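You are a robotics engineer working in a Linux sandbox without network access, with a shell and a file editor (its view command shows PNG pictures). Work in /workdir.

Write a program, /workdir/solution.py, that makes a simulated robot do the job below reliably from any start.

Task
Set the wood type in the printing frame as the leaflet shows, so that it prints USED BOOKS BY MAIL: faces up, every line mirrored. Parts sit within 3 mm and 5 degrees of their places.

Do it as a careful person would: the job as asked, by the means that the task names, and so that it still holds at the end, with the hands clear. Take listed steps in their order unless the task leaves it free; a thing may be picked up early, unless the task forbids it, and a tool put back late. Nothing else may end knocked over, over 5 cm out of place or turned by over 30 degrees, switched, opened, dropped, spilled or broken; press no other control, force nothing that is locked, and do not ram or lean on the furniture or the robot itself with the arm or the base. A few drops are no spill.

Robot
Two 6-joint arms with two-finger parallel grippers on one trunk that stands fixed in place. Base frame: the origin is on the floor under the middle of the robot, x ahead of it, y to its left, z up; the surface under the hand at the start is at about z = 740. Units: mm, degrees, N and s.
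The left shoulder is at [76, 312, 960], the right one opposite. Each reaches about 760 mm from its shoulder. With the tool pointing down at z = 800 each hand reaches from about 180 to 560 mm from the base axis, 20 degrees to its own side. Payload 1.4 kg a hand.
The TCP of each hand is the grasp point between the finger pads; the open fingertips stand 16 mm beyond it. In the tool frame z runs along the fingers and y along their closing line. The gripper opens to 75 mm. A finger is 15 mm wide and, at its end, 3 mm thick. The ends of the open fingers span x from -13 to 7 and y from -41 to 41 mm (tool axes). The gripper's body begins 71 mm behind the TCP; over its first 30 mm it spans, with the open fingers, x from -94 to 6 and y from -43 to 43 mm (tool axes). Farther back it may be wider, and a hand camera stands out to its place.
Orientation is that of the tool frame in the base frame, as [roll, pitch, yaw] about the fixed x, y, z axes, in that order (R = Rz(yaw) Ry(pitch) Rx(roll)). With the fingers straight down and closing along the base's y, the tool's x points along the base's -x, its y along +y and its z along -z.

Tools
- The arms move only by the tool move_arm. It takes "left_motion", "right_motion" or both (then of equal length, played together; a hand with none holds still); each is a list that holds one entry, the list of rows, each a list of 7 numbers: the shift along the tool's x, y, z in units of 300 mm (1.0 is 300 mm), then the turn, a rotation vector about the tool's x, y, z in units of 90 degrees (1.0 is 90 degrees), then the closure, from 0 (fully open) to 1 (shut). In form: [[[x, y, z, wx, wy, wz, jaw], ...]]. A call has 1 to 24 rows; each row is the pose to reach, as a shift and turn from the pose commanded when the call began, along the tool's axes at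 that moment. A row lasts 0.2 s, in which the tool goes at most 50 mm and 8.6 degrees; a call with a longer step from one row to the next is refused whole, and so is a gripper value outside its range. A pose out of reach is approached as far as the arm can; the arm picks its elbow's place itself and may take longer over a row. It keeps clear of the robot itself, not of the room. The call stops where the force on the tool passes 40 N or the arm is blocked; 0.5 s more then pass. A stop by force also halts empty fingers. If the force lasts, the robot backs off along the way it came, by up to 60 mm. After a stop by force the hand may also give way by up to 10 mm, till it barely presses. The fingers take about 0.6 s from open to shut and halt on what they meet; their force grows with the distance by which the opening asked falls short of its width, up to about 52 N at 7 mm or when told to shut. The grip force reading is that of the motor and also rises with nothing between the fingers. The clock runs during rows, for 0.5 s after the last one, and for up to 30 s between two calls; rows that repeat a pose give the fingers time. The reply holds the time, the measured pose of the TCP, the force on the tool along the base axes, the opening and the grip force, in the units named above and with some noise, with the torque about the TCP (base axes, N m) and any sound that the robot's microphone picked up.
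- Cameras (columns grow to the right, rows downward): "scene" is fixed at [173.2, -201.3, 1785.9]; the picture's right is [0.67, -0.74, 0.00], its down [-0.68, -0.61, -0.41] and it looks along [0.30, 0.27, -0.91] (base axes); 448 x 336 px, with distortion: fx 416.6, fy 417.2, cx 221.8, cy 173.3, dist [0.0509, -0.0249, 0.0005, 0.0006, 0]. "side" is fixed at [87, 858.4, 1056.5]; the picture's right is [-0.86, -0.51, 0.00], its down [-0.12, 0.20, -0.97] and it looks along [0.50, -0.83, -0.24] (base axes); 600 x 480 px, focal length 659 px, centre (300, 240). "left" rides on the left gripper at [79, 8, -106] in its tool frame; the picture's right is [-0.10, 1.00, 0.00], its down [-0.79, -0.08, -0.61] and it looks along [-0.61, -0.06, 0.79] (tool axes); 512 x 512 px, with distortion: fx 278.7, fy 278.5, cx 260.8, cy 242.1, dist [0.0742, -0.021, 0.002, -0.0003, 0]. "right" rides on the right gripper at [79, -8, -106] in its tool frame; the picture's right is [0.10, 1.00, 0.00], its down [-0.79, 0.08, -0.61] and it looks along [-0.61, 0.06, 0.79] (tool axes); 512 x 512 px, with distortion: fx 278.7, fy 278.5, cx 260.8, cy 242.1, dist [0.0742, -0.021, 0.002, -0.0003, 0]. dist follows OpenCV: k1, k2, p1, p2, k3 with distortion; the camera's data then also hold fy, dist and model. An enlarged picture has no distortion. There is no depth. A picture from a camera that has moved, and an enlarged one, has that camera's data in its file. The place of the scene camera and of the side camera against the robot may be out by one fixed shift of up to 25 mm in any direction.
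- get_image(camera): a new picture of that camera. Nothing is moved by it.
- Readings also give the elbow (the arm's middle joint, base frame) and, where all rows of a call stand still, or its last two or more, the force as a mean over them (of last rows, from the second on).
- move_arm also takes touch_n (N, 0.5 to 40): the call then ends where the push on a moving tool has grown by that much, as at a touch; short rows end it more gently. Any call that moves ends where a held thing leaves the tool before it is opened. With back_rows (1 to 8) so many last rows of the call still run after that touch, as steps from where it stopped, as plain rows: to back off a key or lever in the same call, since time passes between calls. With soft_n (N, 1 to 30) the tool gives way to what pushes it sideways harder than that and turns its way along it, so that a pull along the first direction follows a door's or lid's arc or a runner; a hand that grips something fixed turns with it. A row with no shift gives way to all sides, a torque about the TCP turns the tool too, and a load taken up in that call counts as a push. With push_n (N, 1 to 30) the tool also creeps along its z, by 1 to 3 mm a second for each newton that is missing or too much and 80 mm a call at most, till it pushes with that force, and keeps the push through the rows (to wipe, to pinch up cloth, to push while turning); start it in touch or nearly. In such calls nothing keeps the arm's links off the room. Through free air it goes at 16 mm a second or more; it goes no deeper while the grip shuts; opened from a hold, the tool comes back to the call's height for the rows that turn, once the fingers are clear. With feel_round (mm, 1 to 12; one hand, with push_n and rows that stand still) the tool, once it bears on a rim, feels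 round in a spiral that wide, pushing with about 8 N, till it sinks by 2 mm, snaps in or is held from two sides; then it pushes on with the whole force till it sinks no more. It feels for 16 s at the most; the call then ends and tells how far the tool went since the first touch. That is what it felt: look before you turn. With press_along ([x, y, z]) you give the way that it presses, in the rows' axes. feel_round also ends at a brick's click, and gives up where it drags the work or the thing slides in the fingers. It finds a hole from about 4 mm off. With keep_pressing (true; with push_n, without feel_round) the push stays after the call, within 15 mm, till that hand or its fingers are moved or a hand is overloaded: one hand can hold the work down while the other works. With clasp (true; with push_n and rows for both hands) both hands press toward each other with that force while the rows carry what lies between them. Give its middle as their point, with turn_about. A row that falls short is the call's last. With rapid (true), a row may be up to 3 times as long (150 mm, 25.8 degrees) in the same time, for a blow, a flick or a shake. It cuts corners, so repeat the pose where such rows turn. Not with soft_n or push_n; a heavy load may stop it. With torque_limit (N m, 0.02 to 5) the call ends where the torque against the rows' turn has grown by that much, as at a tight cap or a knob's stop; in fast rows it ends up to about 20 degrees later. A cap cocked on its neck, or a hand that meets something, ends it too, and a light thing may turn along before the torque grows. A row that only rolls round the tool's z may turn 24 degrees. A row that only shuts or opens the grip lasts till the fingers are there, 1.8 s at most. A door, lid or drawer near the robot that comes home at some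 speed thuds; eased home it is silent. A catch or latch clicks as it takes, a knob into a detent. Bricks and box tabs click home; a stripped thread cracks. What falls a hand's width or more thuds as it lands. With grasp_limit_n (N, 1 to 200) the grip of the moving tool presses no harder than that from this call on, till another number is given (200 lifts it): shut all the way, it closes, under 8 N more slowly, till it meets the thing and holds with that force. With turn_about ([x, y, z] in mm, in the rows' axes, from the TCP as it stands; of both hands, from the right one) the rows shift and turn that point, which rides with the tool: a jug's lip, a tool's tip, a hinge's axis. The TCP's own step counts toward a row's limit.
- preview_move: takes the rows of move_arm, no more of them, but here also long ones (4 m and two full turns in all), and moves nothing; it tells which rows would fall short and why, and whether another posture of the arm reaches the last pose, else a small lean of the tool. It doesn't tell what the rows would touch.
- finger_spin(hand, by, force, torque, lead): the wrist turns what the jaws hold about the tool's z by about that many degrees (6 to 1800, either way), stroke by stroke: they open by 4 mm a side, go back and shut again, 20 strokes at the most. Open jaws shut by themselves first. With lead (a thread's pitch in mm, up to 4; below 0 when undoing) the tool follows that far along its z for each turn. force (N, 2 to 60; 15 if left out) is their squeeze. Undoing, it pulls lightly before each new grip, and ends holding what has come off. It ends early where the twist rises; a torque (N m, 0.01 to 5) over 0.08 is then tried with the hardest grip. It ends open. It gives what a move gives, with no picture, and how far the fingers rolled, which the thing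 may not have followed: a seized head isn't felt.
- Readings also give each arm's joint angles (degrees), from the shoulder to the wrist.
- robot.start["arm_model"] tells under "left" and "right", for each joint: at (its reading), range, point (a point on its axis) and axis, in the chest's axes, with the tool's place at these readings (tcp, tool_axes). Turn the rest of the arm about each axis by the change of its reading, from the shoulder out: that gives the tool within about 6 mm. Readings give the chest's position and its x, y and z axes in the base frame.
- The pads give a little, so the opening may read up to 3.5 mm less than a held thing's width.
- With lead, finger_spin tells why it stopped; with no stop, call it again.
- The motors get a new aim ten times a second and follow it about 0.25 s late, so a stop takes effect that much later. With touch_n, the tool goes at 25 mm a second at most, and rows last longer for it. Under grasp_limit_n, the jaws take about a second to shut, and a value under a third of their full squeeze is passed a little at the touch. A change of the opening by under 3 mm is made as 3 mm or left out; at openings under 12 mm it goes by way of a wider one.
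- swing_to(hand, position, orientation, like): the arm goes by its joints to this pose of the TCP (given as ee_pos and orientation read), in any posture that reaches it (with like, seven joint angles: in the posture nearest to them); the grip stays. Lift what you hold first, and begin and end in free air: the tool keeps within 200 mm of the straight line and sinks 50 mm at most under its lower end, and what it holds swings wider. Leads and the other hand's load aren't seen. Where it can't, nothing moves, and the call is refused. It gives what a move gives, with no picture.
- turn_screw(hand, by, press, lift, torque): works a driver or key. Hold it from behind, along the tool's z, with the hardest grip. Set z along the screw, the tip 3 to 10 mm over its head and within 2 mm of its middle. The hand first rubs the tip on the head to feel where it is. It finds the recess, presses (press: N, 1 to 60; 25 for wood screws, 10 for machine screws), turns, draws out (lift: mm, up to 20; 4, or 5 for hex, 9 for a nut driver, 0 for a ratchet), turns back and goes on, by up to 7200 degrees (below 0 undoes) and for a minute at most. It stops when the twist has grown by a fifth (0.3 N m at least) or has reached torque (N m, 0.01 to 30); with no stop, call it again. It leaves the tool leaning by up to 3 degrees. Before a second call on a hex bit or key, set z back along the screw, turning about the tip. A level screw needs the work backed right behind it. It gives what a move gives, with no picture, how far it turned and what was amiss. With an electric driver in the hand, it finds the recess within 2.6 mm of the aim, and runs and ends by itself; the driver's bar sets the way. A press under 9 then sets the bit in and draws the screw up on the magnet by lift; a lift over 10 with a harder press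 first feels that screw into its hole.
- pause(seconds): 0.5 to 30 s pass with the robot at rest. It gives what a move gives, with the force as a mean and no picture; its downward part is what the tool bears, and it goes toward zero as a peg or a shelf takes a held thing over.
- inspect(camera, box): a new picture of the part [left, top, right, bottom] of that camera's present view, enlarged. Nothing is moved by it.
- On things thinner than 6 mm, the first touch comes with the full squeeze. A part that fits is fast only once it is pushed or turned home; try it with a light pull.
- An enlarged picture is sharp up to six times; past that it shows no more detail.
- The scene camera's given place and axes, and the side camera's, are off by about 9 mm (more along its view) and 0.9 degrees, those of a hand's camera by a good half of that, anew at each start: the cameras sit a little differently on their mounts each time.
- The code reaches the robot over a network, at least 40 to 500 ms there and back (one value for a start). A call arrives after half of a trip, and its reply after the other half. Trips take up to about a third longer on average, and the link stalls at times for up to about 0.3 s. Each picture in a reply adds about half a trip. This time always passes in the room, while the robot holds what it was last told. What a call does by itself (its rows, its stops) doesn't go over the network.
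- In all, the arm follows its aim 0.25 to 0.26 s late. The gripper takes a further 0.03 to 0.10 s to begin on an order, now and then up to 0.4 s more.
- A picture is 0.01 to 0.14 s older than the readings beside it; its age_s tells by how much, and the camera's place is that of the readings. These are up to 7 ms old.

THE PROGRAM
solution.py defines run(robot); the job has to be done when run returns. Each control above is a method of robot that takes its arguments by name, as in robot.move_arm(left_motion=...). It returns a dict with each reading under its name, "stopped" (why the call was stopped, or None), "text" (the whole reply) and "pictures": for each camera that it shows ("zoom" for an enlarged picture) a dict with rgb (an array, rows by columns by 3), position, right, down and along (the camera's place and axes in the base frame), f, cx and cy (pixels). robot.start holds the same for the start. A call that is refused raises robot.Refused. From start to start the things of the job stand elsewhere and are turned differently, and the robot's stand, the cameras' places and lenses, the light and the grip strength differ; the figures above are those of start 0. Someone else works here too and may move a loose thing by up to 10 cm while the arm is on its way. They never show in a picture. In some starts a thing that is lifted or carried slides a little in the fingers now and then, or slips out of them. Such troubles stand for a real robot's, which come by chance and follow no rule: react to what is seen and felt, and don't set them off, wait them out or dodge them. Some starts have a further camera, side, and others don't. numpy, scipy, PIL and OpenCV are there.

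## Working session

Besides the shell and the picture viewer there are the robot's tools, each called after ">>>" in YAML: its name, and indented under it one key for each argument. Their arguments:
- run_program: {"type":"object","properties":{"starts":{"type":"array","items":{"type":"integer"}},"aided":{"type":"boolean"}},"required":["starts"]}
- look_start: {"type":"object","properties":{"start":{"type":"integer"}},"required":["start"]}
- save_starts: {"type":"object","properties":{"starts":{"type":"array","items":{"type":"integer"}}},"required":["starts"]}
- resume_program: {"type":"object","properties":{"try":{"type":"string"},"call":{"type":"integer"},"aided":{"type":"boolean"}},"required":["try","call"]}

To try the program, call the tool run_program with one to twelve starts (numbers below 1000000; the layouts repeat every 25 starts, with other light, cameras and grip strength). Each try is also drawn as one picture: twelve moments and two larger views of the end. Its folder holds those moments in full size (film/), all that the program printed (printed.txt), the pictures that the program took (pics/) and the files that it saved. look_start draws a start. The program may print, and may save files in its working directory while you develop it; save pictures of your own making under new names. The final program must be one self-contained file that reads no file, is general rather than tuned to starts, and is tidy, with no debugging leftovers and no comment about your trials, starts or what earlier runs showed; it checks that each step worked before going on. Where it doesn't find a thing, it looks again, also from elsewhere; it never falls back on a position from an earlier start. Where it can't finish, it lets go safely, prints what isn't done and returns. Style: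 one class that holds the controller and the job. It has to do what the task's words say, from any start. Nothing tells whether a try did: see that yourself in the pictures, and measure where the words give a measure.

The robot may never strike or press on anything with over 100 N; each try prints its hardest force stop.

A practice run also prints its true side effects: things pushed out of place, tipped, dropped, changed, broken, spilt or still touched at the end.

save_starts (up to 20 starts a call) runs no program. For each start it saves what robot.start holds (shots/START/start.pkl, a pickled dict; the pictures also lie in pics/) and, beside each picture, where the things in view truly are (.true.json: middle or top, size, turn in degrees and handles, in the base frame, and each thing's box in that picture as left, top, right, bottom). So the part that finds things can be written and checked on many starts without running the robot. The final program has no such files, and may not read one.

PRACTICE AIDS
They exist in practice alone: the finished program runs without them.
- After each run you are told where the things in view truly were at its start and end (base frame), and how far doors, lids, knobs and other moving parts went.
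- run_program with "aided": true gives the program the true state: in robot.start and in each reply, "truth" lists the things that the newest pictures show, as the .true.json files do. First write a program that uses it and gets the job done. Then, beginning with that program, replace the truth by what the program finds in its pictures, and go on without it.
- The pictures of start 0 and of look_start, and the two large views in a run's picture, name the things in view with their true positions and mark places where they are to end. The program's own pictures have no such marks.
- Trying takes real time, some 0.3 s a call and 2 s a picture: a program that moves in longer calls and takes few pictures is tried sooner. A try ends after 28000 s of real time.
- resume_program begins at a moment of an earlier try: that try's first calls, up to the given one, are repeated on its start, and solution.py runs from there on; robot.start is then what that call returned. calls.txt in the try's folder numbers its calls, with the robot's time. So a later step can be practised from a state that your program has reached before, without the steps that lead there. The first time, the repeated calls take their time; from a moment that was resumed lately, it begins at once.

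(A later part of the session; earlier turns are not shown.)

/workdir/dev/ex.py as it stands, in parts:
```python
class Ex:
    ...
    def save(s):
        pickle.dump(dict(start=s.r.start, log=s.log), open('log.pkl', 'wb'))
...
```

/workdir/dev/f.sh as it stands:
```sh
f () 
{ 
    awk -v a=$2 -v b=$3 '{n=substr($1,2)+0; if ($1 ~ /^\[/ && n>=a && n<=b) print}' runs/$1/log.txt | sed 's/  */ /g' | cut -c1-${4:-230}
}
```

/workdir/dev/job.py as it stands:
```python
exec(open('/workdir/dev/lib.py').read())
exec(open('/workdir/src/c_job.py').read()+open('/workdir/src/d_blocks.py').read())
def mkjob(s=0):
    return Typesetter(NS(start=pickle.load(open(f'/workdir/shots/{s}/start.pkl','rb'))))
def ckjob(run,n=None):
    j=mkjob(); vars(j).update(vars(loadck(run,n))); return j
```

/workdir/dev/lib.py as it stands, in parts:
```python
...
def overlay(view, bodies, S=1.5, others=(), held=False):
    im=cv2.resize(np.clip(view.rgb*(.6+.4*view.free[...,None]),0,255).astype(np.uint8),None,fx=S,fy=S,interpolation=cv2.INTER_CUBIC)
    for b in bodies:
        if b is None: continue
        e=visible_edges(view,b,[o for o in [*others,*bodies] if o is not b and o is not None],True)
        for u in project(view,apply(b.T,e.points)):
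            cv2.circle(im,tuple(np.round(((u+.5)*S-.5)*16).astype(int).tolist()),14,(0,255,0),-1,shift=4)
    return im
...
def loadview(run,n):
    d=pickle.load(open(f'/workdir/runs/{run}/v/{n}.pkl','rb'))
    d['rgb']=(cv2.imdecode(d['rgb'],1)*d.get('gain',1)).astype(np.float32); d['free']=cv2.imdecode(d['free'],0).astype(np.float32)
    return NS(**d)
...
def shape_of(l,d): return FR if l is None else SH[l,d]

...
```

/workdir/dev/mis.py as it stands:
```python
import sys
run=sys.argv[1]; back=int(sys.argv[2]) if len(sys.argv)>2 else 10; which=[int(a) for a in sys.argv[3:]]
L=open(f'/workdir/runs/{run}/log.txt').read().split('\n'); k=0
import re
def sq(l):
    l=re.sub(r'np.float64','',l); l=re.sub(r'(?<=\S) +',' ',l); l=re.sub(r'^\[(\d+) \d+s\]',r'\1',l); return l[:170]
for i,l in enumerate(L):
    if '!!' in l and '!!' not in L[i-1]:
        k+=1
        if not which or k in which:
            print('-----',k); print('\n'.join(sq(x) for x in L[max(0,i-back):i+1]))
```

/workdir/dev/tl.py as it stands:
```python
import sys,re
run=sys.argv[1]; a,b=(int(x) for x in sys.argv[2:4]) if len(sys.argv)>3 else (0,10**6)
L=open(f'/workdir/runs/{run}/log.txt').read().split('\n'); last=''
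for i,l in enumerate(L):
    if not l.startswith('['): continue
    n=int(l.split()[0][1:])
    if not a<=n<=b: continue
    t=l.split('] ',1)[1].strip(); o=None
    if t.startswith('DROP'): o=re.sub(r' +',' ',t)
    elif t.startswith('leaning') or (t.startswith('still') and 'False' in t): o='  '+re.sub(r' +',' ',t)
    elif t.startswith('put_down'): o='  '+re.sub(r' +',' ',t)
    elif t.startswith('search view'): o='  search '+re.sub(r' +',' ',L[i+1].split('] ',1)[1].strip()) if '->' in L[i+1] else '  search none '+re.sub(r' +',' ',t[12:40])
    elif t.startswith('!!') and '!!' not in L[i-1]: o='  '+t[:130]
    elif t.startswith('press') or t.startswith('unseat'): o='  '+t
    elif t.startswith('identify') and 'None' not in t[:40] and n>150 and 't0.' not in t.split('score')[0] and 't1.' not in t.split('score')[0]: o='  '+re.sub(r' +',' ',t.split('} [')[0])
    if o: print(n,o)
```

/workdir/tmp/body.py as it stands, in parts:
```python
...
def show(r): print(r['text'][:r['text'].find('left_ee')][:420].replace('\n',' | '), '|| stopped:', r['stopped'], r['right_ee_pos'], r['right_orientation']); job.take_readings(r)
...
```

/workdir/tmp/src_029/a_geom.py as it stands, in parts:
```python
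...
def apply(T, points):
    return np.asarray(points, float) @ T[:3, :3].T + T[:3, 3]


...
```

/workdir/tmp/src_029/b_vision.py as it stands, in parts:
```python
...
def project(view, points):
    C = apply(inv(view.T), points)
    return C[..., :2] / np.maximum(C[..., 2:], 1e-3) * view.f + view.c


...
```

View /workdir/tmp/show.png

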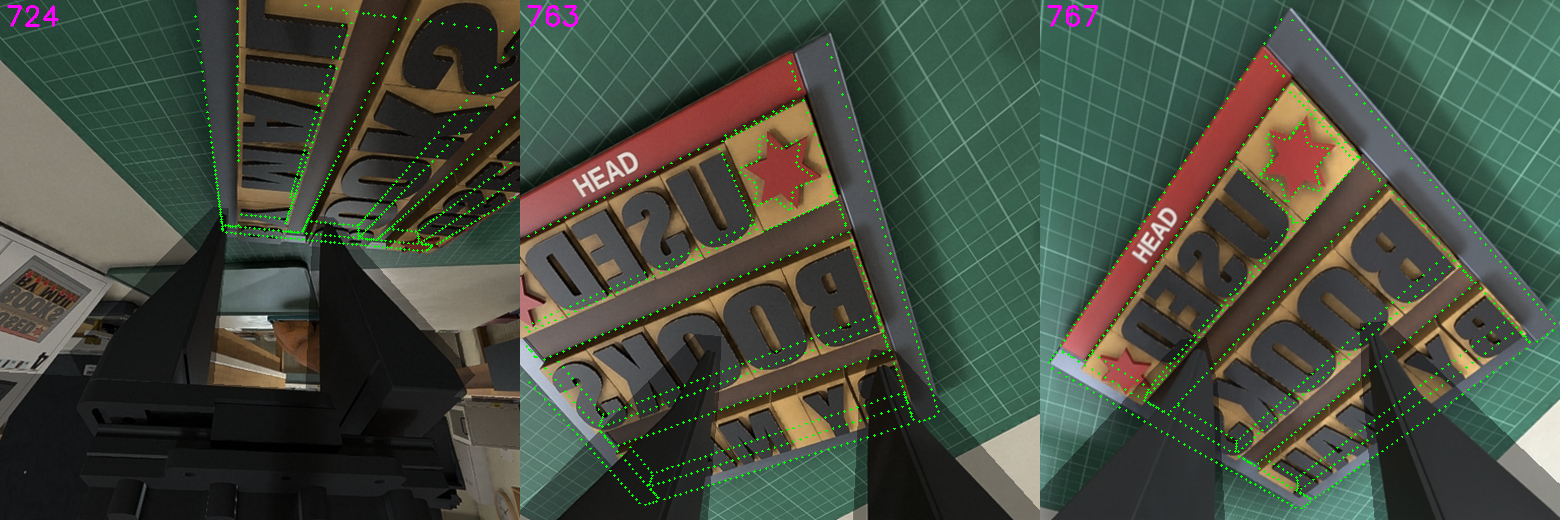

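```bash
cd /workdir; cat dev/lib.py; cat > tmp/z.py <<'E'
exec(open('/workdir/dev/job.py').read())
from PIL import Image
v=loadview('029_start33',763)
f=[f for f in v.fits if f[0]=='*'][-1]
im=overlay(v,[NS(shape=shape_of(f[0],f[1]),T=f[3])],2.0)
c=project(v,apply(f[3],[0,0,20]))*2
x,y=c.astype(int)
a=im[max(0,y-250):y+250,x-250:x+250]
raw=cv2.resize(np.clip(v.rgb,0,255).astype(np.uint8),None,fx=2,fy=2)[max(0,y-250):y+250,x-250:x+250]
Image.fromarray(np.hstack([a,raw])).save('tmp/show.png')
E
python3 tmp/z.py; grep -n 'star' runs/029_start33/log.txt | grep -v still | cut -c1-260 | sed 's/  */ /g' | head -70
```

```text
import sys,time,pickle,glob; sys.path.insert(0,'/workdir/dev')
for f in ('a_geom','b_vision'): exec(open(f'/workdir/src/{f}.py').read())
from sheet import sheet
np.set_printoptions(precision=2,suppress=True,linewidth=200)
def overlay(view, bodies, S=1.5, others=(), held=False):
    im=cv2.resize(np.clip(view.rgb*(.6+.4*view.free[...,None]),0,255).astype(np.uint8),None,fx=S,fy=S,interpolation=cv2.INTER_CUBIC)
    for b in bodies:
        if b is None: continue
        e=visible_edges(view,b,[o for o in [*others,*bodies] if o is not b and o is not None],True)
        for u in project(view,apply(b.T,e.points)):
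            cv2.circle(im,tuple(np.round(((u+.5)*S-.5)*16).astype(int).tolist()),14,(0,255,0),-1,shift=4)
    return im
def readT(r,h): return pose(Rotation.from_euler('xyz', r[h + '_orientation'], degrees=True).as_matrix(), r[h + '_ee_pos'])
SH={}
for y,d,ls,ws in LINES:
    for l,w in zip(ls,ws): SH[l,d]=block_shape(l,w,d)
def loadview(run,n):
    d=pickle.load(open(f'/workdir/runs/{run}/v/{n}.pkl','rb'))
    d['rgb']=(cv2.imdecode(d['rgb'],1)*d.get('gain',1)).astype(np.float32); d['free']=cv2.imdecode(d['free'],0).astype(np.float32)
    return NS(**d)
def loadck(run,n=None):
    if n is None: n=max(int(f.split('_')[-1][:-4]) for f in glob.glob(f'/workdir/runs/{run}/ck_*.pkl'))
    import gzip; fn=f'/workdir/runs/{run}/ck_{n}.pkl'
    return NS(**pickle.load((gzip.open if open(fn,'rb').read(1)==b'\x1f' else open)(fn,'rb')))
FR=frame_shape()
def shape_of(l,d): return FR if l is None else SH[l,d]

def found_overlay(view,b,others,S=2,held=True):
    im=cv2.resize(np.clip(view.rgb*1.3,0,255).astype(np.uint8),None,fx=S,fy=S,interpolation=cv2.INTER_CUBIC)
    e=visible_edges(view,b,others,held); uv=project(view,apply(b.T,e.points)); way,w,plain=find_edges(view,uv,e,2)
    scale=view.f/norm(b.T[:3,3]-view.T[:3,3])
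    for u,wa,ww,p in zip(uv,way,w,plain):
        col=(0,0,255) if p else (0,255,0) if abs(wa)<max(1,.35*scale) and ww>.25 else (255,255,0) if ww>.25 else (255,0,0)
        cv2.circle(im,tuple(np.round(((u+.5)*S-.5)*16).astype(int).tolist()),24,col,-1,shift=4)
    return im
199:[117 226s] identify [634.4 271.5 739.9] {shape=star T=<[633.4 271. 746.5] y-88.9 t0.9> score=1.00} [('*', 36, 91, 1.0), ('*', 36, -89, 1.0)]
201:[118 226s] identify [ 635.5 -234.4 739.9] {shape=star T=<[ 635.5 -235.1 743.3] y-88.4 t1.3> score=1.00} [('*', 36, 92, 1.0), ('*', 36, -88, 1.0)]
211:[120 226s] advance slot(star,-67,59)
212:[120 226s] plan {shape=star T=<[633.4 271. 746.5] y-88.9 t0.9> score=1.00} slot(star,-67,59)
214:[120 226s] plan {shape=star T=<[ 635.5 -235.1 743.3] y-88.4 t1.3> score=1.00} slot(star,-67,59)
216:[120 226s] pick {shape=star T=<[633.4 271. 746.5] y-88.9 t0.9> score=1.00} {arm=left hold=<[ 3.9 0. 22.8] ty90.0 t28.9> width=32.00 slack=8 cost=3.51 direct=False}
220:[123 242s] sight left {shape=star T=<[633.4 271. 746.5] y-88.9 t0.9> score=1.00}
241:[138 263s] advance slot(star,-67,59)
242:[138 263s] plan {shape=star T=<[ 635.5 -235.1 743.3] y-88.4 t1.3> score=1.00} slot(star,-67,59)
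244:[138 263s] plan {shape=star T=<[371.1 234.7 739.9] y179.9 t0.0> score=1.00} slot(star,-67,59)
246:[138 263s] pick {shape=star T=<[371.1 234.7 739.9] y179.9 t0.0> score=1.00} {arm=left hold=<[-2. 0. 25.] ty180.0 t0.0> width=36.00 slack=8 cost=0.00 direct=True}
249:[141 271s] sight left {shape=star T=<[371.1 234.7 739.9] y179.9 t0.0> score=1.00}
258:[146 278s] insert left slot(star,-67,59)
261:[149 286s] align left slot(star,-67,59) <[-63.5 61.1 46.8] y0.0 t9.0> [2.50,4,4,3,..]
270:[153 289s] align left slot(star,-67,59) <[-63.5 61.1 24.8] y0.0 t9.0> [1.50,1.20,1.20,1.50,..]
287:[160 298s] seat slot(star,-67,59) ok [ 2. -0.1 0.5 0.2 -0. 0.5] 0.94 face 0.92
478:[252 463s] advance slot(star,65,59)
479:[252 463s] plan {shape=star T=<[ 635.5 -235.1 743.3] y-88.4 t1.3> score=1.00} slot(star,65,59)
481:[252 463s] pick {shape=star T=<[ 635.5 -235.1 743.3] y-88.4 t1.3> score=1.00} {arm=right hold=<[ 3.9 -0. 22.8] ty90.0 t28.7> width=32.00 slack=8 cost=3.59 direct=False}
485:[256 477s] sight right {shape=star T=<[ 635.5 -235.1 743.3] y-88.4 t1.3> score=1.00}
487:[257 477s] !! sight RuntimeError('the star block is no longer where it lay')
488:[257 477s] !! pick RuntimeError('the star block is no longer where it lay')
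489:[257 477s] !! advance RuntimeError('the star block is no longer where it lay')
537:[278 484s] identify [ 637. -267. 739.9] {shape=star T=<[ 637. -264.7 743.8] y-90.0 t1.3> score=0.99} [('*', 36, 90, 0.99), ('*', 36, -90, 0.99)]
546:[279 484s] seat slot(star,-67,59) ok [ 1.3 -0.1 0.3 -0.1 1.1 -0.3] 0.92 face 0.85
551:[279 484s] seat slot(star,65,59) None [ 1.4 0. 4. -0.1 0.1 -0.4] 0.13 face 0.85
565:[279 484s] advance slot(star,65,59)
566:[279 484s] plan {shape=star T=<[ 637. -264.7 743.8] y-90.0 t1.3> score=0.99} slot(star,65,59)
568:[279 484s] pick {shape=star T=<[ 637. -264.7 743.8] y-90.0 t1.3> score=0.99} {arm=right hold=<[ 3.9 0. 22.8] ty90.0 t28.8> width=32.00 slack=5 cost=5.58 direct=False}
571:[281 500s] sight right {shape=star T=<[ 637. -264.7 743.8] y-90.0 t1.3> score=0.99}
576:[284 504s] sight right {shape=star T=<[ 637.4 -268. 744.5] y-89.9 t0.0> score=0.99}
596:[298 523s] advance slot(star,65,59)
597:[298 523s] plan {shape=star T=<[ 370.4 -281.9 739.9] y0.0 t0.0> score=0.99} slot(star,65,59)
599:[298 523s] pick {shape=star T=<[ 370.4 -281.9 739.9] y0.0 t0.0> score=0.99} {arm=right hold=<[-2. 0. 25.] ty0.0 t0.0> width=36.00 slack=8 cost=0.00 direct=True}
602:[301 531s] sight right {shape=star T=<[ 370.4 -281.9 739.9] y0.0 t0.0> score=0.99}
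611:[306 537s] insert right slot(star,65,59)
613:[307 542s] align right slot(star,65,59) <[72.4 56.1 46.8] y0.0 t9.0> [2.50,4,4,3,..]
621:[310 545s] align right slot(star,65,59) <[72.4 56.1 24.8] y0.0 t9.0> [1.50,1.20,1.20,1.50,..]
638:[317 554s] seat slot(star,65,59) ok [ 2.8 0.3 0.4 -0.6 0.5 0. ] 0.97 face 0.91
1409:[715 1274s] seat slot(star,-67,59) ok [ 2.3 -0.1 0.1 -0.2 0.5 0.2] 0.94 face 0.86
1414:[715 1274s] seat slot(star,65,59) ok [ 3. 0.2 0.4 -0.8 -0.1 0.1] 0.94 face 0.85
1512:[751 1382s] look_into slot(star,-67,59)
1516:[753 1393s] seat slot(star,-67,59) ok [ 2.6 -0.1 -0.1 -0.4 0.4 0.1] 0.93 face 0.93
1537:[761 1418s] look_into slot(star,65,59)
1541:[763 1426s] seat slot(star,65,59) None [ 0.2 0.4 2.1 -0.7 0. -0. ] 0.5 face 0.96
1546:[767 1441s] seat slot(star,65,59) None [ 0.4 0. 0.4 -0.5 -0.1 0. ] 0.45 face 0.96
1548:[767 1441s] advance slot(star,65,59)
1549:[767 1441s] !! advance RuntimeError('the star block is not to be seen')
1563:[772 1452s] look_into slot(star,65,59)
1567:[774 1462s] seat slot(star,65,59) None [ 0.4 0.1 0.4 -0.8 -0.1 0.1] 0.45 face 0.96
1572:[778 1478s] seat slot(star,65,59) None [-0.1 0.1 0.3 -0.7 -0.1 -0.1] 0.39 face 0.96
1599:[796 1515s] leaning [789, 792, 794, 796] [338.6 68. 765.9] [star] -> {shape=star T=<[333.3 70. 747. ] y-107.9 t0.3> score=0.94 gain=757.96} 11 s
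1604:[798 1534s] advance slot(star,65,59)
1605:[798 1534s] plan {shape=star T=<[333.3 70. 747. ] y-107.9 t0.3> score=0.94 gain=757.96} slot(star,65,59)
1607:[798 1534s] pick {shape=star T=<[333.3 70. 747. ] y-107.9 t0.3> score=0.94 gain=757.96} {arm=left hold=<[-2. -0. 29.5] ty-180.0 t0.2> width=36.00 slack=8 cost=1.80 direct=True}
1610:[801 1543s] sight left {shape=star T=<[333.3 70. 747. ] y-107.9 t0.3> score=0.94 gain=757.96}
1619:[806 1549s] insert left slot(star,65,59)
1622:[809 1560s] align left slot(star,65,59) <[71. 61.1 46.8] y0.0 t9.0> [2.50,4,4,3,..]
1629:[811 1562s] align left slot(star,65,59) <[71. 61.1 24.8] y0.0 t9.0> [1.50,1.20,1.20,1.50,..]
1646:[818 1571s] seat slot(star,65,59) ok [ 3.1 0.2 0.5 -0.1 -0.6 0. ] 1.0 face 0.95
1653:[821 1578s] seat slot(star,-67,59) ok [ 1.6 0.2 0.4 -1. 1.2 -0.2] 0.94 face 0.85
1663:[824 1587s] seat slot(star,65,59) ok [ 2.5 -0.1 -0.1 0. 0.5 -0.3] 0.92 face 0.86
1750:[857 1705s] seat slot(star,-67,59) ok [ 1.6 0.2 0.4 -1.1 1. -0.2] 0.93 face 0.84
1755:[857 1705s] seat slot(star,65,59) ok [ 2. -0.1 -0. 0.1 0.4 -0.4] 0.92 face 0.86
```

View /workdir/tmp/show.png

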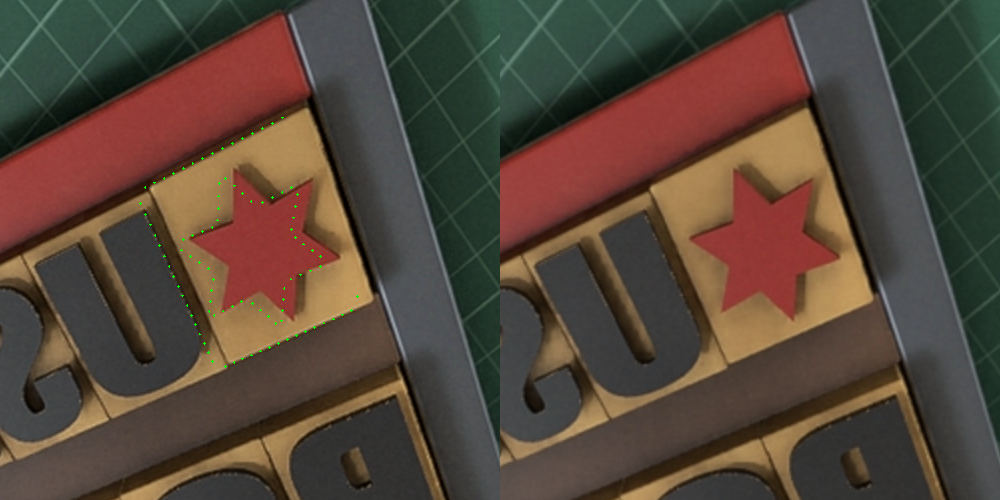

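```bash
cd /workdir; . dev/f.sh; f 029_start32 1030 1050 210; python3 dev/tl.py 029_start32 900 1200; python3 dev/mis.py 029_start32 22 2
```

```text
[1030 2180s] look left [472.4 -52.9 758.9] 90 f 486
[1030 2180s] row [ 0.3 -0.6 0.6 0.1 0.2 -0.4] 0.77 7
[1030 2180s] seat slot(Y,43,-59) None [ 1.2 0. 3.8 -0.1 0.3 0.3] 0.12 face 0.84
[1030 2180s] seat slot(B,68,-59) ok [ 1.9 0.1 -0.2 -0.3 0.7 -0.2] 0.94 face 0.66
[1030 2180s] CK advance
[1030 2180s] advance slot(M,-2,-59)
[1030 2180s] plan {shape=M T=<[243.6 -25.6 742.3] y-120.9 t0.5> score=0.93 gain=391.99} slot(M,-2,-59)
[1030 2180s] -> {cost=6.08 way={arm=right hold=<[-3.7 -0. 21.7] ty-180.0 t9.8> width=36.00 slack=8 cost=1.29 direct=True} rest=<[324. -47. 740.] y180.0 t0.2>}
[1030 2180s] pick {shape=M T=<[243.6 -25.6 742.3] y-120.9 t0.5> score=0.93 gain=391.99} {arm=right hold=<[-3.7 -0. 21.7] ty-180.0 t9.8> width=36.00 slack=8 cost=1.29 direct=True}
[1031 2185s] grip right (np.float64(52.0),) 51.6 0.1
[1033 2193s] drive left 31 <[260. 400. 909.9] ty0.0 t0.0> miss [ 2. -1.1 -1.6] [ 0.3 -0.1 -0.3] lead [-1.5 1.1 -1.3 -0.1 0.1 0.1] F [0.0, 0.0, -0.6] w 51.3
[1034 2198s] drive right 19 <[243.8 -25.5 795.3] ty59.2 t10.0> miss [-0.2 -1.9 2.8] [ 0.1 0.1 -0.2] lead [-1.2 1.3 -0.6 -0.1 -0.2 0.1] F [-0.2, 0.6, 0.1] w 51.6
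[1035 2200s] drive right 1 <[243.8 -25.5 795.3] ty59.2 t10.0> miss [-0.8 0.9 -0.7] [-0.1 -0.2 0.4] lead [-0.4 0.4 0.2 -0. 0. -0.3] F [-0.7, -0.5, 0.6] w 51.6
[1035 2200s] sight right {shape=M T=<[243.6 -25.6 742.3] y-120.9 t0.5> score=0.93 gain=391.99}
[1036 2200s] look right [243.7 -25.6 752.3] 60 f 731
[1036 2200s] -> True
[1037 2202s] drive right 1 <[242.3 -26.6 797.6] ty59.5 t9.8> miss [ 0.4 0.2 -1.3] [-0.1 0.3 -0. ] lead [-0.8 0.2 1.5 0. -0.2 -0.3] F [1.1, 1.9, -0.4] w 51.6
[1038 2204s] drive right 1 <[242.3 -26.6 797.6] ty59.5 t9.8> miss [ 0.2 -1.5 0.3] [ 0.1 -0.2 0. ] lead [-1.1 1.6 1.2 -0.1 -0. -0.3] F [1.1, 1.1, 0.3] w 51.6
[1039 2205s] drive right 1 <[242.3 -26.6 797.6] ty59.5 t9.8> miss [0.6 0.9 0.5] [ 0.4 -0.2 0.1] lead [-1.6 0.7 0.6 -0.5 0.2 -0.4] F [-0.8, -1.4, 0.6] w 51.6
[1039 2205s] sight right {shape=M T=<[242.2 -26.7 744.7] y-120.5 t0.0> score=0.93 gain=391.99}
[1040 2205s] look right [242.2 -26.7 754.7] 60 f 735
[1040 2205s] -> True
[1041 2208s] drive right 2 <[242.2 -26.5 766.6] ty59.4 t9.8> miss [-1. 0.1 1.1] [-0.3 0.1 -0. ] lead [-1.6 0.7 0.6 -0.5 0.2 -0.4] F [0.6, -0.3, 0.3] w 51.6
[1042 2209s] drive right 1 <[242.2 -26.5 766.6] ty59.4 t9.8> miss [-1. -0. 1.1] [-0.3 0.1 -0. ] lead [-0.5 0.8 -0.4 -0.2 0.1 -0.4] F [-0.1, -0.2, 0.8] w 51.6
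[1043 2211s] grip right (0, 20) 35.7 16.8
[1044 2212s] drive right 1 <[241.1 -26.8 808. ] ty59.4 t10.1> miss [-0.5 0.8 -3.3] [ 0. -0. 0.1] lead [ 0.1 -0.1 2.9 -0.2 0.1 -0.5] F [0.5, -0.1, -0.3] w 35.7
[1044 2212s] -> True
[1044 2212s] put_down right <[324. -47. 740.] y180.0 t0.2>
[1045 2215s] STOP stopped in row 12 (right hand): the held thing left the tool; the commanded pose is now the measured one
[1045 2215s] !! drive RuntimeError('the right arm stopped: stopped in row 12 (right hand): the held thing left the tool; the commanded pose is now the measured one')
[1045 2215s] !! put_down RuntimeError('the right arm stopped: stopped in row 12 (right hand): the held thing left the tool; the commanded pose is now the measured one')
[1045 2215s] !! advance RuntimeError('the right arm stopped: stopped in row 12 (right hand): the held thing left the tool; the commanded pose is now the measured one')
[1045 2215s] CK take_stock
[1045 2215s] take_stock
[1045 2215s] free_hands
[1046 2216s] grip right (26.9,) 26.7 0.0
[1047 2217s] drive right 1 <[319.9 -45. 823.9] ty2.6 t9.7> miss [ 0.5 -0.4 1.6] [-0. -0. -0.4] lead [-0.5 0.4 1.3 -0.2 0.1 -0.1] F [0.5, 1.4, 0.2] w 26.7
[1047 2217s] find_frame
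[1048 2222s] drive right 17 <[ 260. -400. 909.9] ty0.0 t0.0> miss [ 0.4 -0.4 1.1] [0.2 0.3 0. ] lead [-0.8 0.8 0.2 -0.4 -0.1 -0.1] F [0.0, 0.3, 0.5] w 26.7
[1049 2222s] look scene [430. 0. 739.9] 300 f 610
[1049 2222s] spot_frame view [430. 0. 739.9] 240 range(0, 360, 6)
[1049 2222s] -> {T=<[517. 4.7 743.1] y-73.8 t2.1> score=0.92}
[1050 2222s] look scene [517. 4.7 743.1] 150 f 1196
[1050 2222s] spot_frame view [517. 4.7 743.1] 15 [-73.79]
[1050 2222s] -> {T=<[516.6 4.7 743.7] y-73.8 t2.0> score=0.91}
[1050 2222s] look_into slot(M,-2,-59)
926   !! see_held RuntimeError('the blank block is not seen between the fingers')
927   put_down right <[230. -47. 740.1] y-119.0 t0.5>
972   !! advance RuntimeError('the M block is not to be seen')
1005   leaning [999, 1001, 1003, 1005] [247.8 -24. 765.9] [M] -> {shape=M T=<[243.6 -25.6 742.3] y-120.9 t0.5> score=0.93 gain=391.99} 11 s
1044   put_down right <[324. -47. 740.] y180.0 t0.2>
1045   !! drive RuntimeError('the right arm stopped: stopped in row 12 (right hand): the held thing left the tool; the commanded pose is 
1125   put_down right <[371. -94. 739.9] y-60.0 t0.0>
1159   !! advance RuntimeError('the Y block cannot be gripped')
1189   !! advance RuntimeError('the Y block cannot be gripped')
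----- 2
915 align right slot(blank,22,-59) <[ 26. -56.1 46.8] y0.0 t9.0> [2.50,4,4,3,..]
916 look right [468.8 -33.1 758.9] 90 f 538
916 row [-1.7 -1.6 0.6 0.2 -0. -0.7] 0.53 7
916 hold [-14.2 1.1 -28.3 -0.1 23.7 1. ] score 0.72 23
916 held [ 4. 5.7 35. 8.6 -0.1 0.6]
917 drive right 1 <[463.9 -37.3 818.1] ty103.1 t25.3> miss [-0.5 -1.1 0.5] [-0.1 -0.3 0.1] lead [-0.5 -1.3 2.3 -0.1 -0.4 -0.2] F [0.3, 1.3, -1.1] w 35.7
918 drive right 1 <[463.9 -37.3 818.1] ty103.1 t25.3> miss [ 0.9 -0.3 2.5] [ 0.1 -0.4 0.2] lead [-1.3 -1. -0.3 -0.2 0. -0.3] F [-0.4, -0.3, -0.3] w 35.7
919 drive right 1 <[463.9 -37.3 818.1] ty103.1 t25.3> miss [-0.7 0. -0.7] [-0.1 -0. -0.2] lead [-0.6 -1. 0.5 -0.2 0.1 -0.2] F [0.8, 0.8, 0.1] w 35.7
920 drive right 1 <[463.9 -37.3 818.1] ty103.1 t25.3> miss [-0.6 -0.5 -0.6] [-0.2 -0.1 -0.3] lead [-0. -0.5 1.1 -0. 0.1 0.1] F [0.8, 0.9, -1.1] w 35.7
921 look right [468.8 -33.1 758.9] 90 f 550
921 row [-1.8 -2. 0.4 0.2 0. -0.6] 0.53 7
921 hold [-14.7 1.3 -29. -0.1 22.6 1. ] score 0.67 23
921 held [ 3.8 2.5 38.6 9. -1.4 -0.4]
921 -> <[515.9 6.6 740.3] y-73.8 t0.2>
922 drive right 1 <[463.5 -38.2 796.7] ty103.3 t24.2> miss [-0.1 0.5 1.4] [ 0.2 0.1 -0.2] lead [ 0.1 -1. -0.3 -0.2 -0. 0.3] F [-0.5, -0.2, -0.1] w 35.7
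923 drive right 1 <[463.5 -38.2 796.7] ty103.3 t24.2> miss [-0.9 -0.2 -2.1] [-0. 0.2 0.3] lead [ 1. -0.8 1.8 -0.2 -0.2 -0. ] F [-2.1, -1.7, -0.3] w 35.7
924 drive right 1 <[463.5 -38.2 796.7] ty103.3 t24.2> miss [2.4 0.4 1.2] [ 0.3 -0.2 0.1] lead [-1.4 -1.2 0.5 -0.4 -0. -0.1] F [-1.3, -0.6, -1.3] w 35.7
925 drive right 1 <[463.5 -38.2 796.7] ty103.3 t24.2> miss [-0.8 -0.9 -1.2] [-0.1 0.2 0.2] lead [-0.6 -0.3 1.7 -0.3 -0.2 -0.3] F [0.0, 0.8, -1.0] w 35.7
925 align right slot(blank,22,-59) <[ 26. -56.1 24.8] y0.0 t9.0> [1.50,1.20,1.20,1.50,..]
926 look right [468.8 -33.1 758.9] 90 f 491
926 row [-1.3 -1.4 0.7 0.2 0. -0.7] 0.53 7
926 hold [-14.7 1.3 -29. -0.1 22.6 1. ] score 0.53 23
926 !! see_held RuntimeError('the blank block is not seen between the fingers')
```

View /workdir/runs/029_start32/film.png

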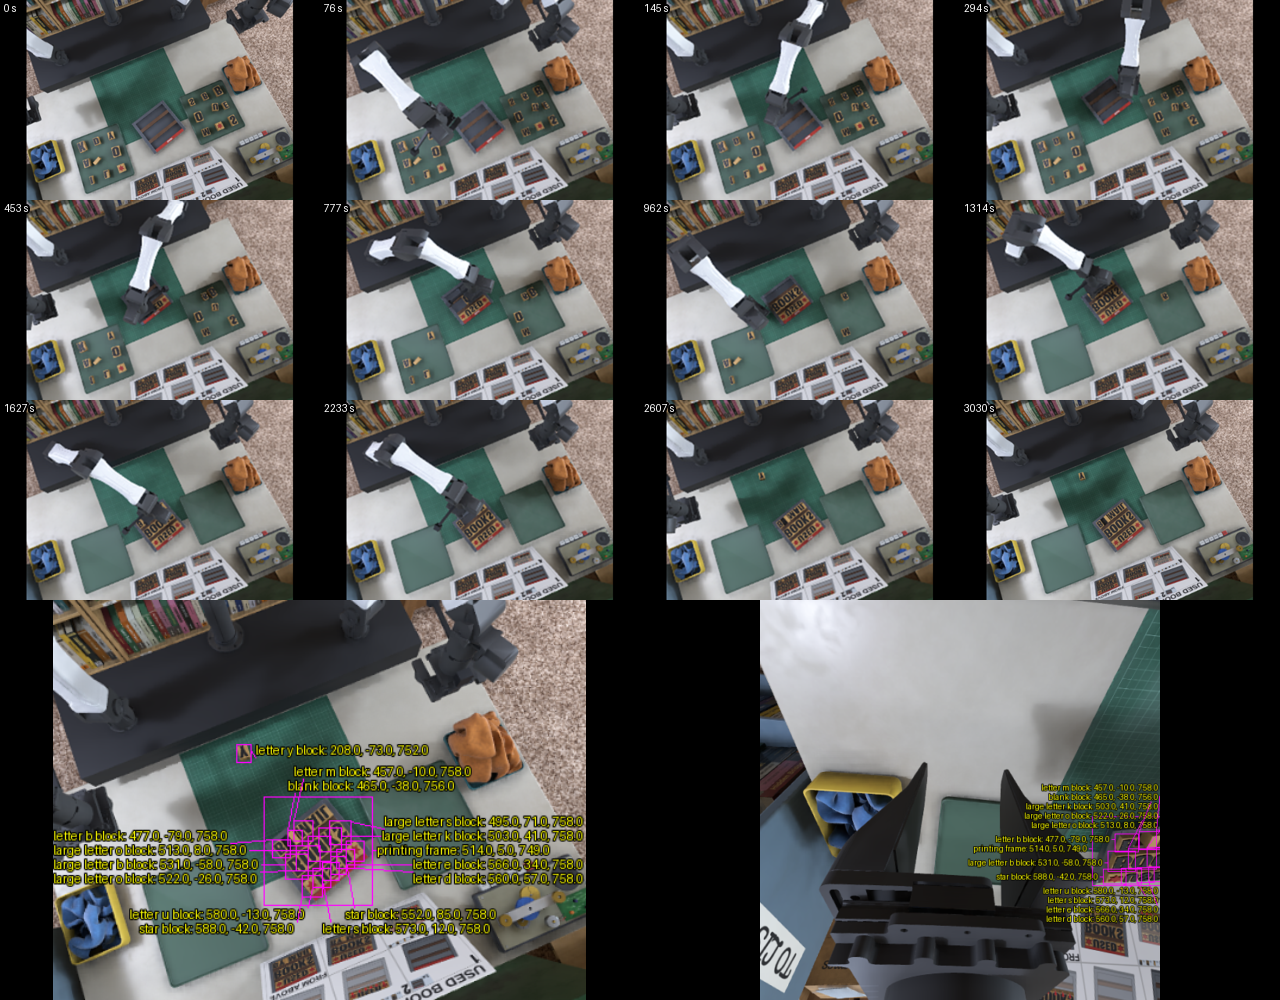

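```bash
cd /workdir; . dev/f.sh; f 029_start32 770 915 200 | grep -v ' look \| CK ' | grep -v 'seat slot.* ok ' | grep -v 'drive .* \(1\|2\) <' | head -150
```

```text
[770 1490s] row [-0.5 0.7 0.5 0.5 0.1 -1.1] 0.82 7
[770 1490s] look_into slot(U,35,59)
[771 1496s] drive right 4 <[555.3 -48.1 902.1] ty-31.2 t24.0> miss [ 1.2 -1. -1.6] [ 0.2 0.1 -0.2] lead [-1.3 0.8 2.7 0. -0.1 -0.3] F [-0.3, -0.4, -0.7] w 44.9
[772 1496s] row [ 0. 0.8 -0.4 0.5 0.2 -1.1] 0.85 1
[772 1496s] look_into slot(star,65,59)
[773 1498s] drive right 4 <[583.1 -73.2 868.1] ty-34.0 t24.0> miss [ 1. -0.3 3. ] [ 0. 0. -0.2] lead [-2.3 1.1 -0.2 -0. -0.1 -0.1] F [-0.4, -0.1, 0.2] w 44.9
[774 1498s] row [-1.5 0.1 -1.4 0.7 0.1 -0.7] 0.86 7
[774 1498s] look_into slot(large S,-68,0)
[776 1510s] drive right 37 <[451.4 72.6 863.3] ty140.2 t12.0> miss [-1.6 0.8 -2.5] [-0. -0.1 -0.2] lead [-0.7 0.3 2.3 0. -0. 0. ] F [0.1, 0.0, 0.0] w 44.9
[777 1510s] row [-1.3 0.3 2.9 0.3 0.2 -0.2] 0.66 7
[777 1510s] look_into slot(large K,-38,0)
[780 1524s] drive right 41 <[510.9 1. 866.1] ty-62.7 t12.0> miss [-1.1 2. 0.9] [-0.2 -0.2 0.6] lead [ 0.5 -1.7 1.4 0.2 0.2 -0.5] F [0.1, 0.8, 0.0] w 44.9
[781 1524s] row [-1.3 -1. 1.6 -0.4 0.6 -0.7] 0.65 7
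[781 1524s] look_into slot(large O,-4,0)
[782 1532s] drive right 4 <[518.4 -31.7 866.1] ty-66.0 t12.0> miss [ 0.8 -1.8 -1.4] [-0.1 0.4 -0.2] lead [-0.4 0.1 2.9 0.3 -0.3 -0.3] F [2.6, 0.8, -0.8] w 44.9
[783 1532s] row [-1.9 -1.4 1.4 -0.1 0.4 -0.6] 0.67 7
[783 1532s] look_into slot(large O,32,0)
[784 1539s] drive right 4 <[526.1 -65.1 866.1] ty-69.5 t12.0> miss [1.5 0.6 1.3] [ 0.3 -0.3 -0. ] lead [-1.9 -0.5 1.5 0.1 0. -0.3] F [-1.2, -0.2, 0.0] w 44.9
[785 1539s] row [-1.2 -1.9 0.6 -0. 0.7 -0.6] 0.72 7
[785 1539s] look_into slot(large B,65,0)
[786 1545s] drive right 4 <[533.3 -97. 866.1] ty-73.0 t12.0> miss [-1.1 -0.4 -1.1] [ 0. 0.1 -0.1] lead [-0.8 -0.1 2.6 0. -0.1 -0.2] F [1.0, -0.2, -0.2] w 44.9
[787 1545s] row [-1.1 -2.5 1.1 -0.1 0.5 -0.2] 0.74 7
[787 1545s] look_into slot(L,-72,-59)
[789 1557s] drive right 38 <[410.4 72.7 868.1] ty103.1 t12.0> miss [-1.6 -0.5 -0.6] [-0. -0. -0.3] lead [ 0.8 0.3 3.2 0.1 -0.1 0.2] F [0.8, 1.1, 0.6] w 44.9
[790 1557s] row [-1.7 0.1 2.1 0.1 0.6 -0. ] 0.65 7
[790 1557s] look_into slot(I,-54,-59)
[792 1567s] drive right 27 <[463. 21.2 870.6] ty-18.6 t12.0> miss [0.8 1. 2.7] [-0. 0. 0.6] lead [ 0. -0.7 0.5 0.1 -0.1 -0.4] F [1.7, 0.9, -0.5] w 44.9
[793 1567s] row [-0.8 -1.1 1.7 -0.5 0.8 -0.6] 0.7 7
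[793 1567s] seat slot(I,-54,-59) None [ 0. -0. -0.5 -0.4 -0.2 -0.7] 0.53 face 0.91
[795 1578s] drive right 21 <[ 260. -400. 909.9] ty0.0 t0.0> miss [ 1.3 -0.4 -2.1] [ 0.2 -0. -0.3] lead [-1.3 -0.2 2.6 -0.1 -0.1 -0.1] F [-0.2, -0.7, 0.1] w 44.9
[797 1586s] drive left 29 <[417. 22.1 868.2] ty-133.9 t0.0> miss [-0.9 -0.5 0.6] [-0.3 0.1 0.2] lead [ 1. 0.4 -1.3 0.2 -0.1 -0.2] F [-0.4, 1.4, 0.4] w 45.5
[798 1586s] row [-0.4 -3.6 0.3 0.4 -0.1 -1.1] 0.6 7
[798 1586s] look_into slot(A,-34,-59)
[799 1590s] drive left 4 <[422.6 2.8 868.2] ty-135.5 t0.0> miss [ 0.7 -0.2 0.8] [-0.1 -0.3 -0.2] lead [ 0.3 0.6 -2.2 0.3 0.2 -0. ] F [-0.4, 0.7, -0.6] w 45.5
[800 1590s] row [ 0.9 -3.9 -1.8 -0.1 0.7 -1.2] 0.61 7
[800 1590s] look_into slot(M,-2,-59)
[801 1596s] drive left 6 <[431. -26.2 868.2] ty-137.6 t0.0> miss [1.3 0.2 0.3] [-0. -0. 0.1] lead [-1. 0.4 -2.5 0.3 0.2 -0.1] F [-0.9, 0.8, -1.4] w 45.5
[802 1596s] row [ 1. -3.5 -2.1 -0.3 0.2 -1. ] 0.58 7
[802 1596s] look_into slot(blank,22,-59)
[803 1602s] drive left 11 <[437.3 -50.6 867.8] ty-99.2 t12.0> miss [-0.9 1.3 -1.9] [ 0.4 0.3 -0.1] lead [-0.1 -0.9 -0.6 -0. -0.1 0. ] F [-0.3, 0.2, -0.3] w 45.5
[804 1602s] row [ 1.2 -1.7 0.7 0. 0.2 -0.8] 0.66 7
[804 1602s] look_into slot(Y,43,-59)
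[805 1609s] drive left 11 <[426.2 -53.2 862.9] ty-140.4 t12.0> miss [-1.1 0.4 -0.7] [0.2 0.1 0.1] lead [ 1. -1.2 0.1 -0.3 -0.2 -0.1] F [1.7, -1.8, -0.1] w 45.5
[806 1609s] row [ 1.7 -2.6 -1.2 -0.2 0. -1. ] 0.71 7
[806 1609s] advance slot(Y,43,-59)
[806 1609s] press slot(Y,43,-59)
[807 1612s] grip right (22,) 22.0 0.1
[809 1620s] drive left 31 <[260. 400. 909.9] ty0.0 t0.0> miss [ 1.7 -0.6 2.2] [-0.1 -0.3 -0.3] lead [-0.6 -0.6 -2.2 -0.2 0.1 0.2] F [0.5, 1.0, 0.1] w 45.5
[811 1627s] drive right 24 <[475.3 -54.7 809.9] ty106.8 t0.0> miss [0.9 0.7 2.6] [ 0.2 -0.3 -0.2] lead [-2.2 -0.9 -0.1 -0.3 0.2 0.1] F [-0.7, -0.8, -0.2] w 22.0
[812 1627s] row [-1.7 -2. -0.2 0.8 -0.1 -0.4] 0.65 7
[818 1638s] grip right (45,) 44.9 0.1
[820 1639s] row [-0.6 -1.1 0.1 -0.1 0.2 -0.8] 0.64 7
[820 1639s] proofread
[822 1649s] drive right 24 <[ 260. -400. 909.9] ty0.0 t0.0> miss [ 2. -0. 1.4] [ 0.1 -0.1 0.2] lead [-2.1 0.5 2. -0.1 -0. -0.4] F [1.2, -0.2, 0.8] w 44.9
[823 1649s] spot_frame view [518.4 5.4 739.9] 15 [-73.19]
[823 1649s] -> {T=<[516.2 4.9 743. ] y-73.9 t1.5> score=0.81}
[823 1649s] seat slot(blank,22,-59) None [ 0.3 0.2 3.6 -0.8 -0. -0.1] 0.75 face 0.75
[823 1649s] look_into slot(blank,22,-59)
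[825 1661s] drive right 27 <[488.3 -61.1 868.3] ty-66.9 t0.0> miss [-0.5 0.1 2.3] [ 0.1 -0.1 -0.1] lead [-1.6 0.4 -0.3 -0.2 0.1 -0.3] F [-1.8, -1.0, -0.6] w 44.9
[826 1661s] row [-2.6 -2.7 -0.6 0.3 0.4 -0.6] 0.71 7
[826 1661s] look_into slot(B,68,-59)
[827 1667s] drive right 4 <[ 498.9 -106.8 868.3] ty-72.2 t0.0> miss [-1. -0.2 -1.3] [-0.2 0.1 -0.2] lead [-0.6 0.7 1. -0. 0. -0.1] F [1.7, 1.7, -0.1] w 44.9
[828 1667s] row [-1.9 -2.5 -0.7 0.2 -0.2 -1. ] 0.7 7
[828 1667s] advance slot(B,68,-59)
[828 1667s] press slot(B,68,-59)
[829 1670s] grip right (22,) 22.0 0.1
[830 1673s] drive right 5 <[482.2 -77.4 809.9] ty-73.2 t0.0> miss [1. 0.4 3.3] [ 0.1 -0.2 0.1] lead [-1.6 0.2 -2.3 -0.2 0.2 -0.2] F [-0.7, 0.1, 0.5] w 22.0
[832 1674s] row [-1.9 -3.4 -0.5 -0.3 -0.1 -0.6] 0.7 7
[837 1682s] grip right (45,) 44.9 0.1
[839 1684s] row [-2.2 -3.3 0.2 -0.1 -0.2 -0.7] 0.68 7
[839 1684s] proofread
[841 1694s] drive right 28 <[ 260. -400. 909.9] ty0.0 t0.0> miss [ 0.7 -1.7 1.1] [-0. 0.4 -0.3] lead [-1. 0.9 1.2 -0. -0.3 0.1] F [0.7, 1.0, 0.1] w 44.9
[842 1694s] spot_frame view [518.4 5.4 739.9] 15 [-73.19]
[842 1694s] -> {T=<[517.3 4.3 743.4] y-73.7 t3.1> score=0.86}
[842 1694s] seat slot(blank,22,-59) None [ 0.5 -0. 0. 0. -0. -0. ] 0.0 face 0.75
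[842 1694s] look_into slot(blank,22,-59)
[844 1706s] drive right 27 <[488.3 -61.1 868.3] ty-66.9 t0.0> miss [0.3 1.3 1. ] [ 0.2 -0.4 0.4] lead [-1.2 -0.4 0.1 -0.3 0.2 -0.3] F [-0.7, -0.9, 0.5] w 44.9
[845 1706s] row [-2.9 -3.1 0.2 -0.6 0.4 -0.3] 0.73 7
[845 1706s] advance slot(blank,22,-59)
[845 1706s] press slot(blank,22,-59)
[846 1710s] grip right (22,) 22.0 0.0
[848 1720s] drive right 37 <[469.4 -35. 809.9] ty106.8 t0.0> miss [-0.9 0. -0.8] [-0.3 0.1 -0.4] lead [-0.3 -0.5 1. -0. -0. 0.1] F [1.3, 1.3, 0.6] w 22.0
[849 1720s] row [-2.1 -1.6 0.4 0.6 -0.2 -0.3] 0.7 7
[855 1730s] grip right (45,) 44.9 0.0
[857 1731s] row [-0.3 -1.1 0. 0.7 0.1 -0.6] 0.68 7
[857 1731s] advance slot(blank,22,-59)
[857 1731s] press slot(blank,22,-59)
[858 1736s] grip right (22,) 22.0 0.1
[859 1738s] drive right 3 <[469.5 -35.4 809.9] ty106.8 t0.0> miss [-1.3 0.7 1.2] [-0. -0.4 -0. ] lead [-0. -0.4 1.9 0. 0.1 0.1] F [-0.7, 0.7, -1.1] w 22.0
[860 1738s] row [-0.5 -1.5 1.2 0.5 -0.1 -0.5] 0.7 7
[867 1750s] grip right (45,) 44.9 0.1
[869 1751s] row [-0.4 -1.1 0.6 0.6 0.1 -0.5] 0.67 7
[869 1751s] advance slot(blank,22,-59)
[869 1751s] unseat slot(blank,22,-59)
[869 1751s] plan {shape=blank T=<[469. -33.8 746.9] y-73.2 t0.0>} slot(blank,22,-59)
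[869 1751s] -> {cost=1.15 way={arm=right hold=<[-2. 0. 29.5] ty180.0 t0.0> width=36.00 slack=8 cost=1.15 direct=True} rest=None}
[869 1751s] pick {shape=blank T=<[469. -33.8 746.9] y-73.2 t0.0>} {arm=right hold=<[-2. 0. 29.5] ty180.0 t0.0> width=36.00 slack=8 cost=1.15 direct=True}
[870 1756s] grip right (np.float64(52.0),) 51.9 0.1
[871 1758s] drive right 3 <[469.6 -35.7 807.4] ty106.8 t0.0> miss [0.6 0.4 1.1] [ 0.2 -0.2 -0.5] lead [-2.2 -0.8 1.7 -0.2 0.4 0.2] F [-1.6, 0.0, 0.3] w 51.9
[871 1758s] sight right {shape=blank T=<[469. -33.8 746.9] y-73.2 t0.0>}
[872 1758s] -> True
[873 1760s] sight right {shape=blank T=<[468. -35.6 749.1] y-74.1 t0.0>}
[874 1760s] -> True
[878 1766s] grip right (0, 20) 35.7 17.5
[879 1768s] -> True
[879 1768s] insert right slot(blank,22,-59)
[880 1770s] drive right 7 <[468.4 -38.9 815.9] ty106.8 t9.0> miss [-0.6 -0. 3.2] [-0.1 -0. -0.2] lead [-0.1 -0.1 0.9 -0. -0.2 -0.1] F [0.3, 0.6, -0.2] w 35.7
[883 1775s] align right slot(blank,22,-59) <[ 26. -56.1 46.8] y0.0 t9.0> [2.50,4,4,3,..]
[884 1775s] row [-1.1 -1.5 1. 0. 0.4 -0.5] 0.53 7
[884 1775s] hold [ -7.7 1.3 -28. -0.5 10.3 -0.4] score 0.6 23
[884 1775s] held [-1.5 5.6 41.1 8.4 10.1 1. ]
[888 1783s] row [-1.4 -1. -0.4 0.7 -0.1 -0.6] 0.56 7
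[888 1783s] hold [-10.4 1.9 -25.7 -0.7 23.6 -0.4] score 0.64 23
[888 1783s] held [ 1.3 2.2 43.6 7.9 13.7 1. ]
[893 1792s] row [-2.3 -1.6 0.2 0.7 -0.3 -0.6] 0.54 7
[893 1792s] hold [-11.1 1.5 -25.5 -0.6 24.3 -0.4] score 0.75 23
[893 1792s] held [ 3.4 2.1 39.2 9.4 1. 0.2]
[893 1792s] -> <[516.3 7.2 740.1] y-73.8 t0.7>
[896 1799s] align right slot(blank,22,-59) <[ 26. -56.1 24.8] y0.0 t9.0> [1.50,1.20,1.20,1.50,..]
[897 1799s] row [-1. -1.8 0.5 -0.2 0.1 -0.8] 0.52 7
[897 1799s] hold [-11.2 1.8 -24.6 -0.8 24.5 -0.7] score 0.73 23
[897 1799s] held [ 2. 3.3 17.6 9.9 -0.1 -0.2]
[897 1799s] -> <[516.4 5.9 740.4] y-74.0 t0.2>
[898 1806s] drive right 10 <[460. -29.1 777.3] ty106.8 t24.4> miss [ 0.3 -2.6 8.4] [-0.4 -2.9 1. ] lead [-2. 2.5 -0.9 0.6 0.6 0.1] F [0.8, -0.8, 8.2] w 35.7
[899 1806s] row [-3.8 -4.2 -2.4 -0.4 0.5 -0.5] 0.55 7
[899 1806s] hold [-14.2 1.2 -27.8 -0.3 23.6 0.1] score 0.77 23
[899 1806s] held [-0.6 -0.6 9.9 3.2 -2.5 1.5]
[901 1814s] drive right 6 <[466.8 -39.3 817.3] ty104.9 t25.3> miss [-2.4 0.6 -1.5] [0.4 0.6 0. ] lead [-0.3 -0.8 2.8 -0.2 -0.5 -0.2] F [0.1, 0.7, -0.2] w 35.7
[902 1815s] align right slot(blank,22,-59) <[ 26. -56.1 46.8] y0.0 t9.0> [2.50,4,4,3,..]
[903 1815s] row [ 0.7 -1.3 0.3 0.3 0.1 -0.8] 0.5 7
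[903 1815s] hold [-14.1 1.4 -27.9 0. 23.3 0.9] score 0.82 23
[903 1815s] held [ 3.2 4.9 40.5 9. -0. 1.7]
[903 1815s] -> <[517.4 4.4 740.2] y-74.0 t0.3>
[907 1823s] align right slot(blank,22,-59) <[ 26. -56.1 24.8] y0.0 t9.0> [1.50,1.20,1.20,1.50,..]
[908 1823s] row [-1.5 -1.7 0.8 0.2 0.2 -0.5] 0.51 7
[908 1823s] hold [-14.3 1.3 -28.4 0.1 22.8 1. ] score 0.66 23
[908 1823s] held [ 5.6 1.5 15.2 9.1 -0.7 -0.3]
[910 1828s] row [-1.5 -1.7 0.9 0.2 0.2 -0.5] 0.53 7
[910 1828s] hold [-14.5 1.3 -28.4 0.1 22.6 1.1] score 0.64 23
[910 1828s] held [ 4.1 3. 18. 9.4 -0.3 0.1]
[910 1828s] -> <[516.4 6.4 740.8] y-73.7 t0.3>
[911 1835s] drive right 10 <[461.3 -31.1 779.8] ty105.1 t22.4> miss [ 0.3 -3. 6.8] [ 0.5 -2.4 0.9] lead [-0.1 -1. 2.1 -0.1 0.2 -0.1] F [-0.1, 0.0, 4.8] w 35.7
[912 1835s] row [-1.7 -3.2 -1.5 -0.3 0.2 -0.7] 0.56 7
[912 1835s] hold [-11.8 1.4 -25.1 0.1 24.1 1. ] score 0.69 23
[912 1835s] held [ 0. -1.2 13.5 2.8 1.2 0.9]
[914 1843s] drive right 5 <[466.8 -37.9 813.9] ty103.9 t25.5> miss [-1.6 0.8 -1.4] [ 0. 0.8 -0.1] lead [-0.5 -1.4 2.3 -0. -0.6 -0.1] F [1.3, 1.1, -1.7] w 35.7
[915 1844s] align right slot(blank,22,-59) <[ 26. -56.1 46.8] y0.0 t9.0> [2.50,4,4,3,..]
```

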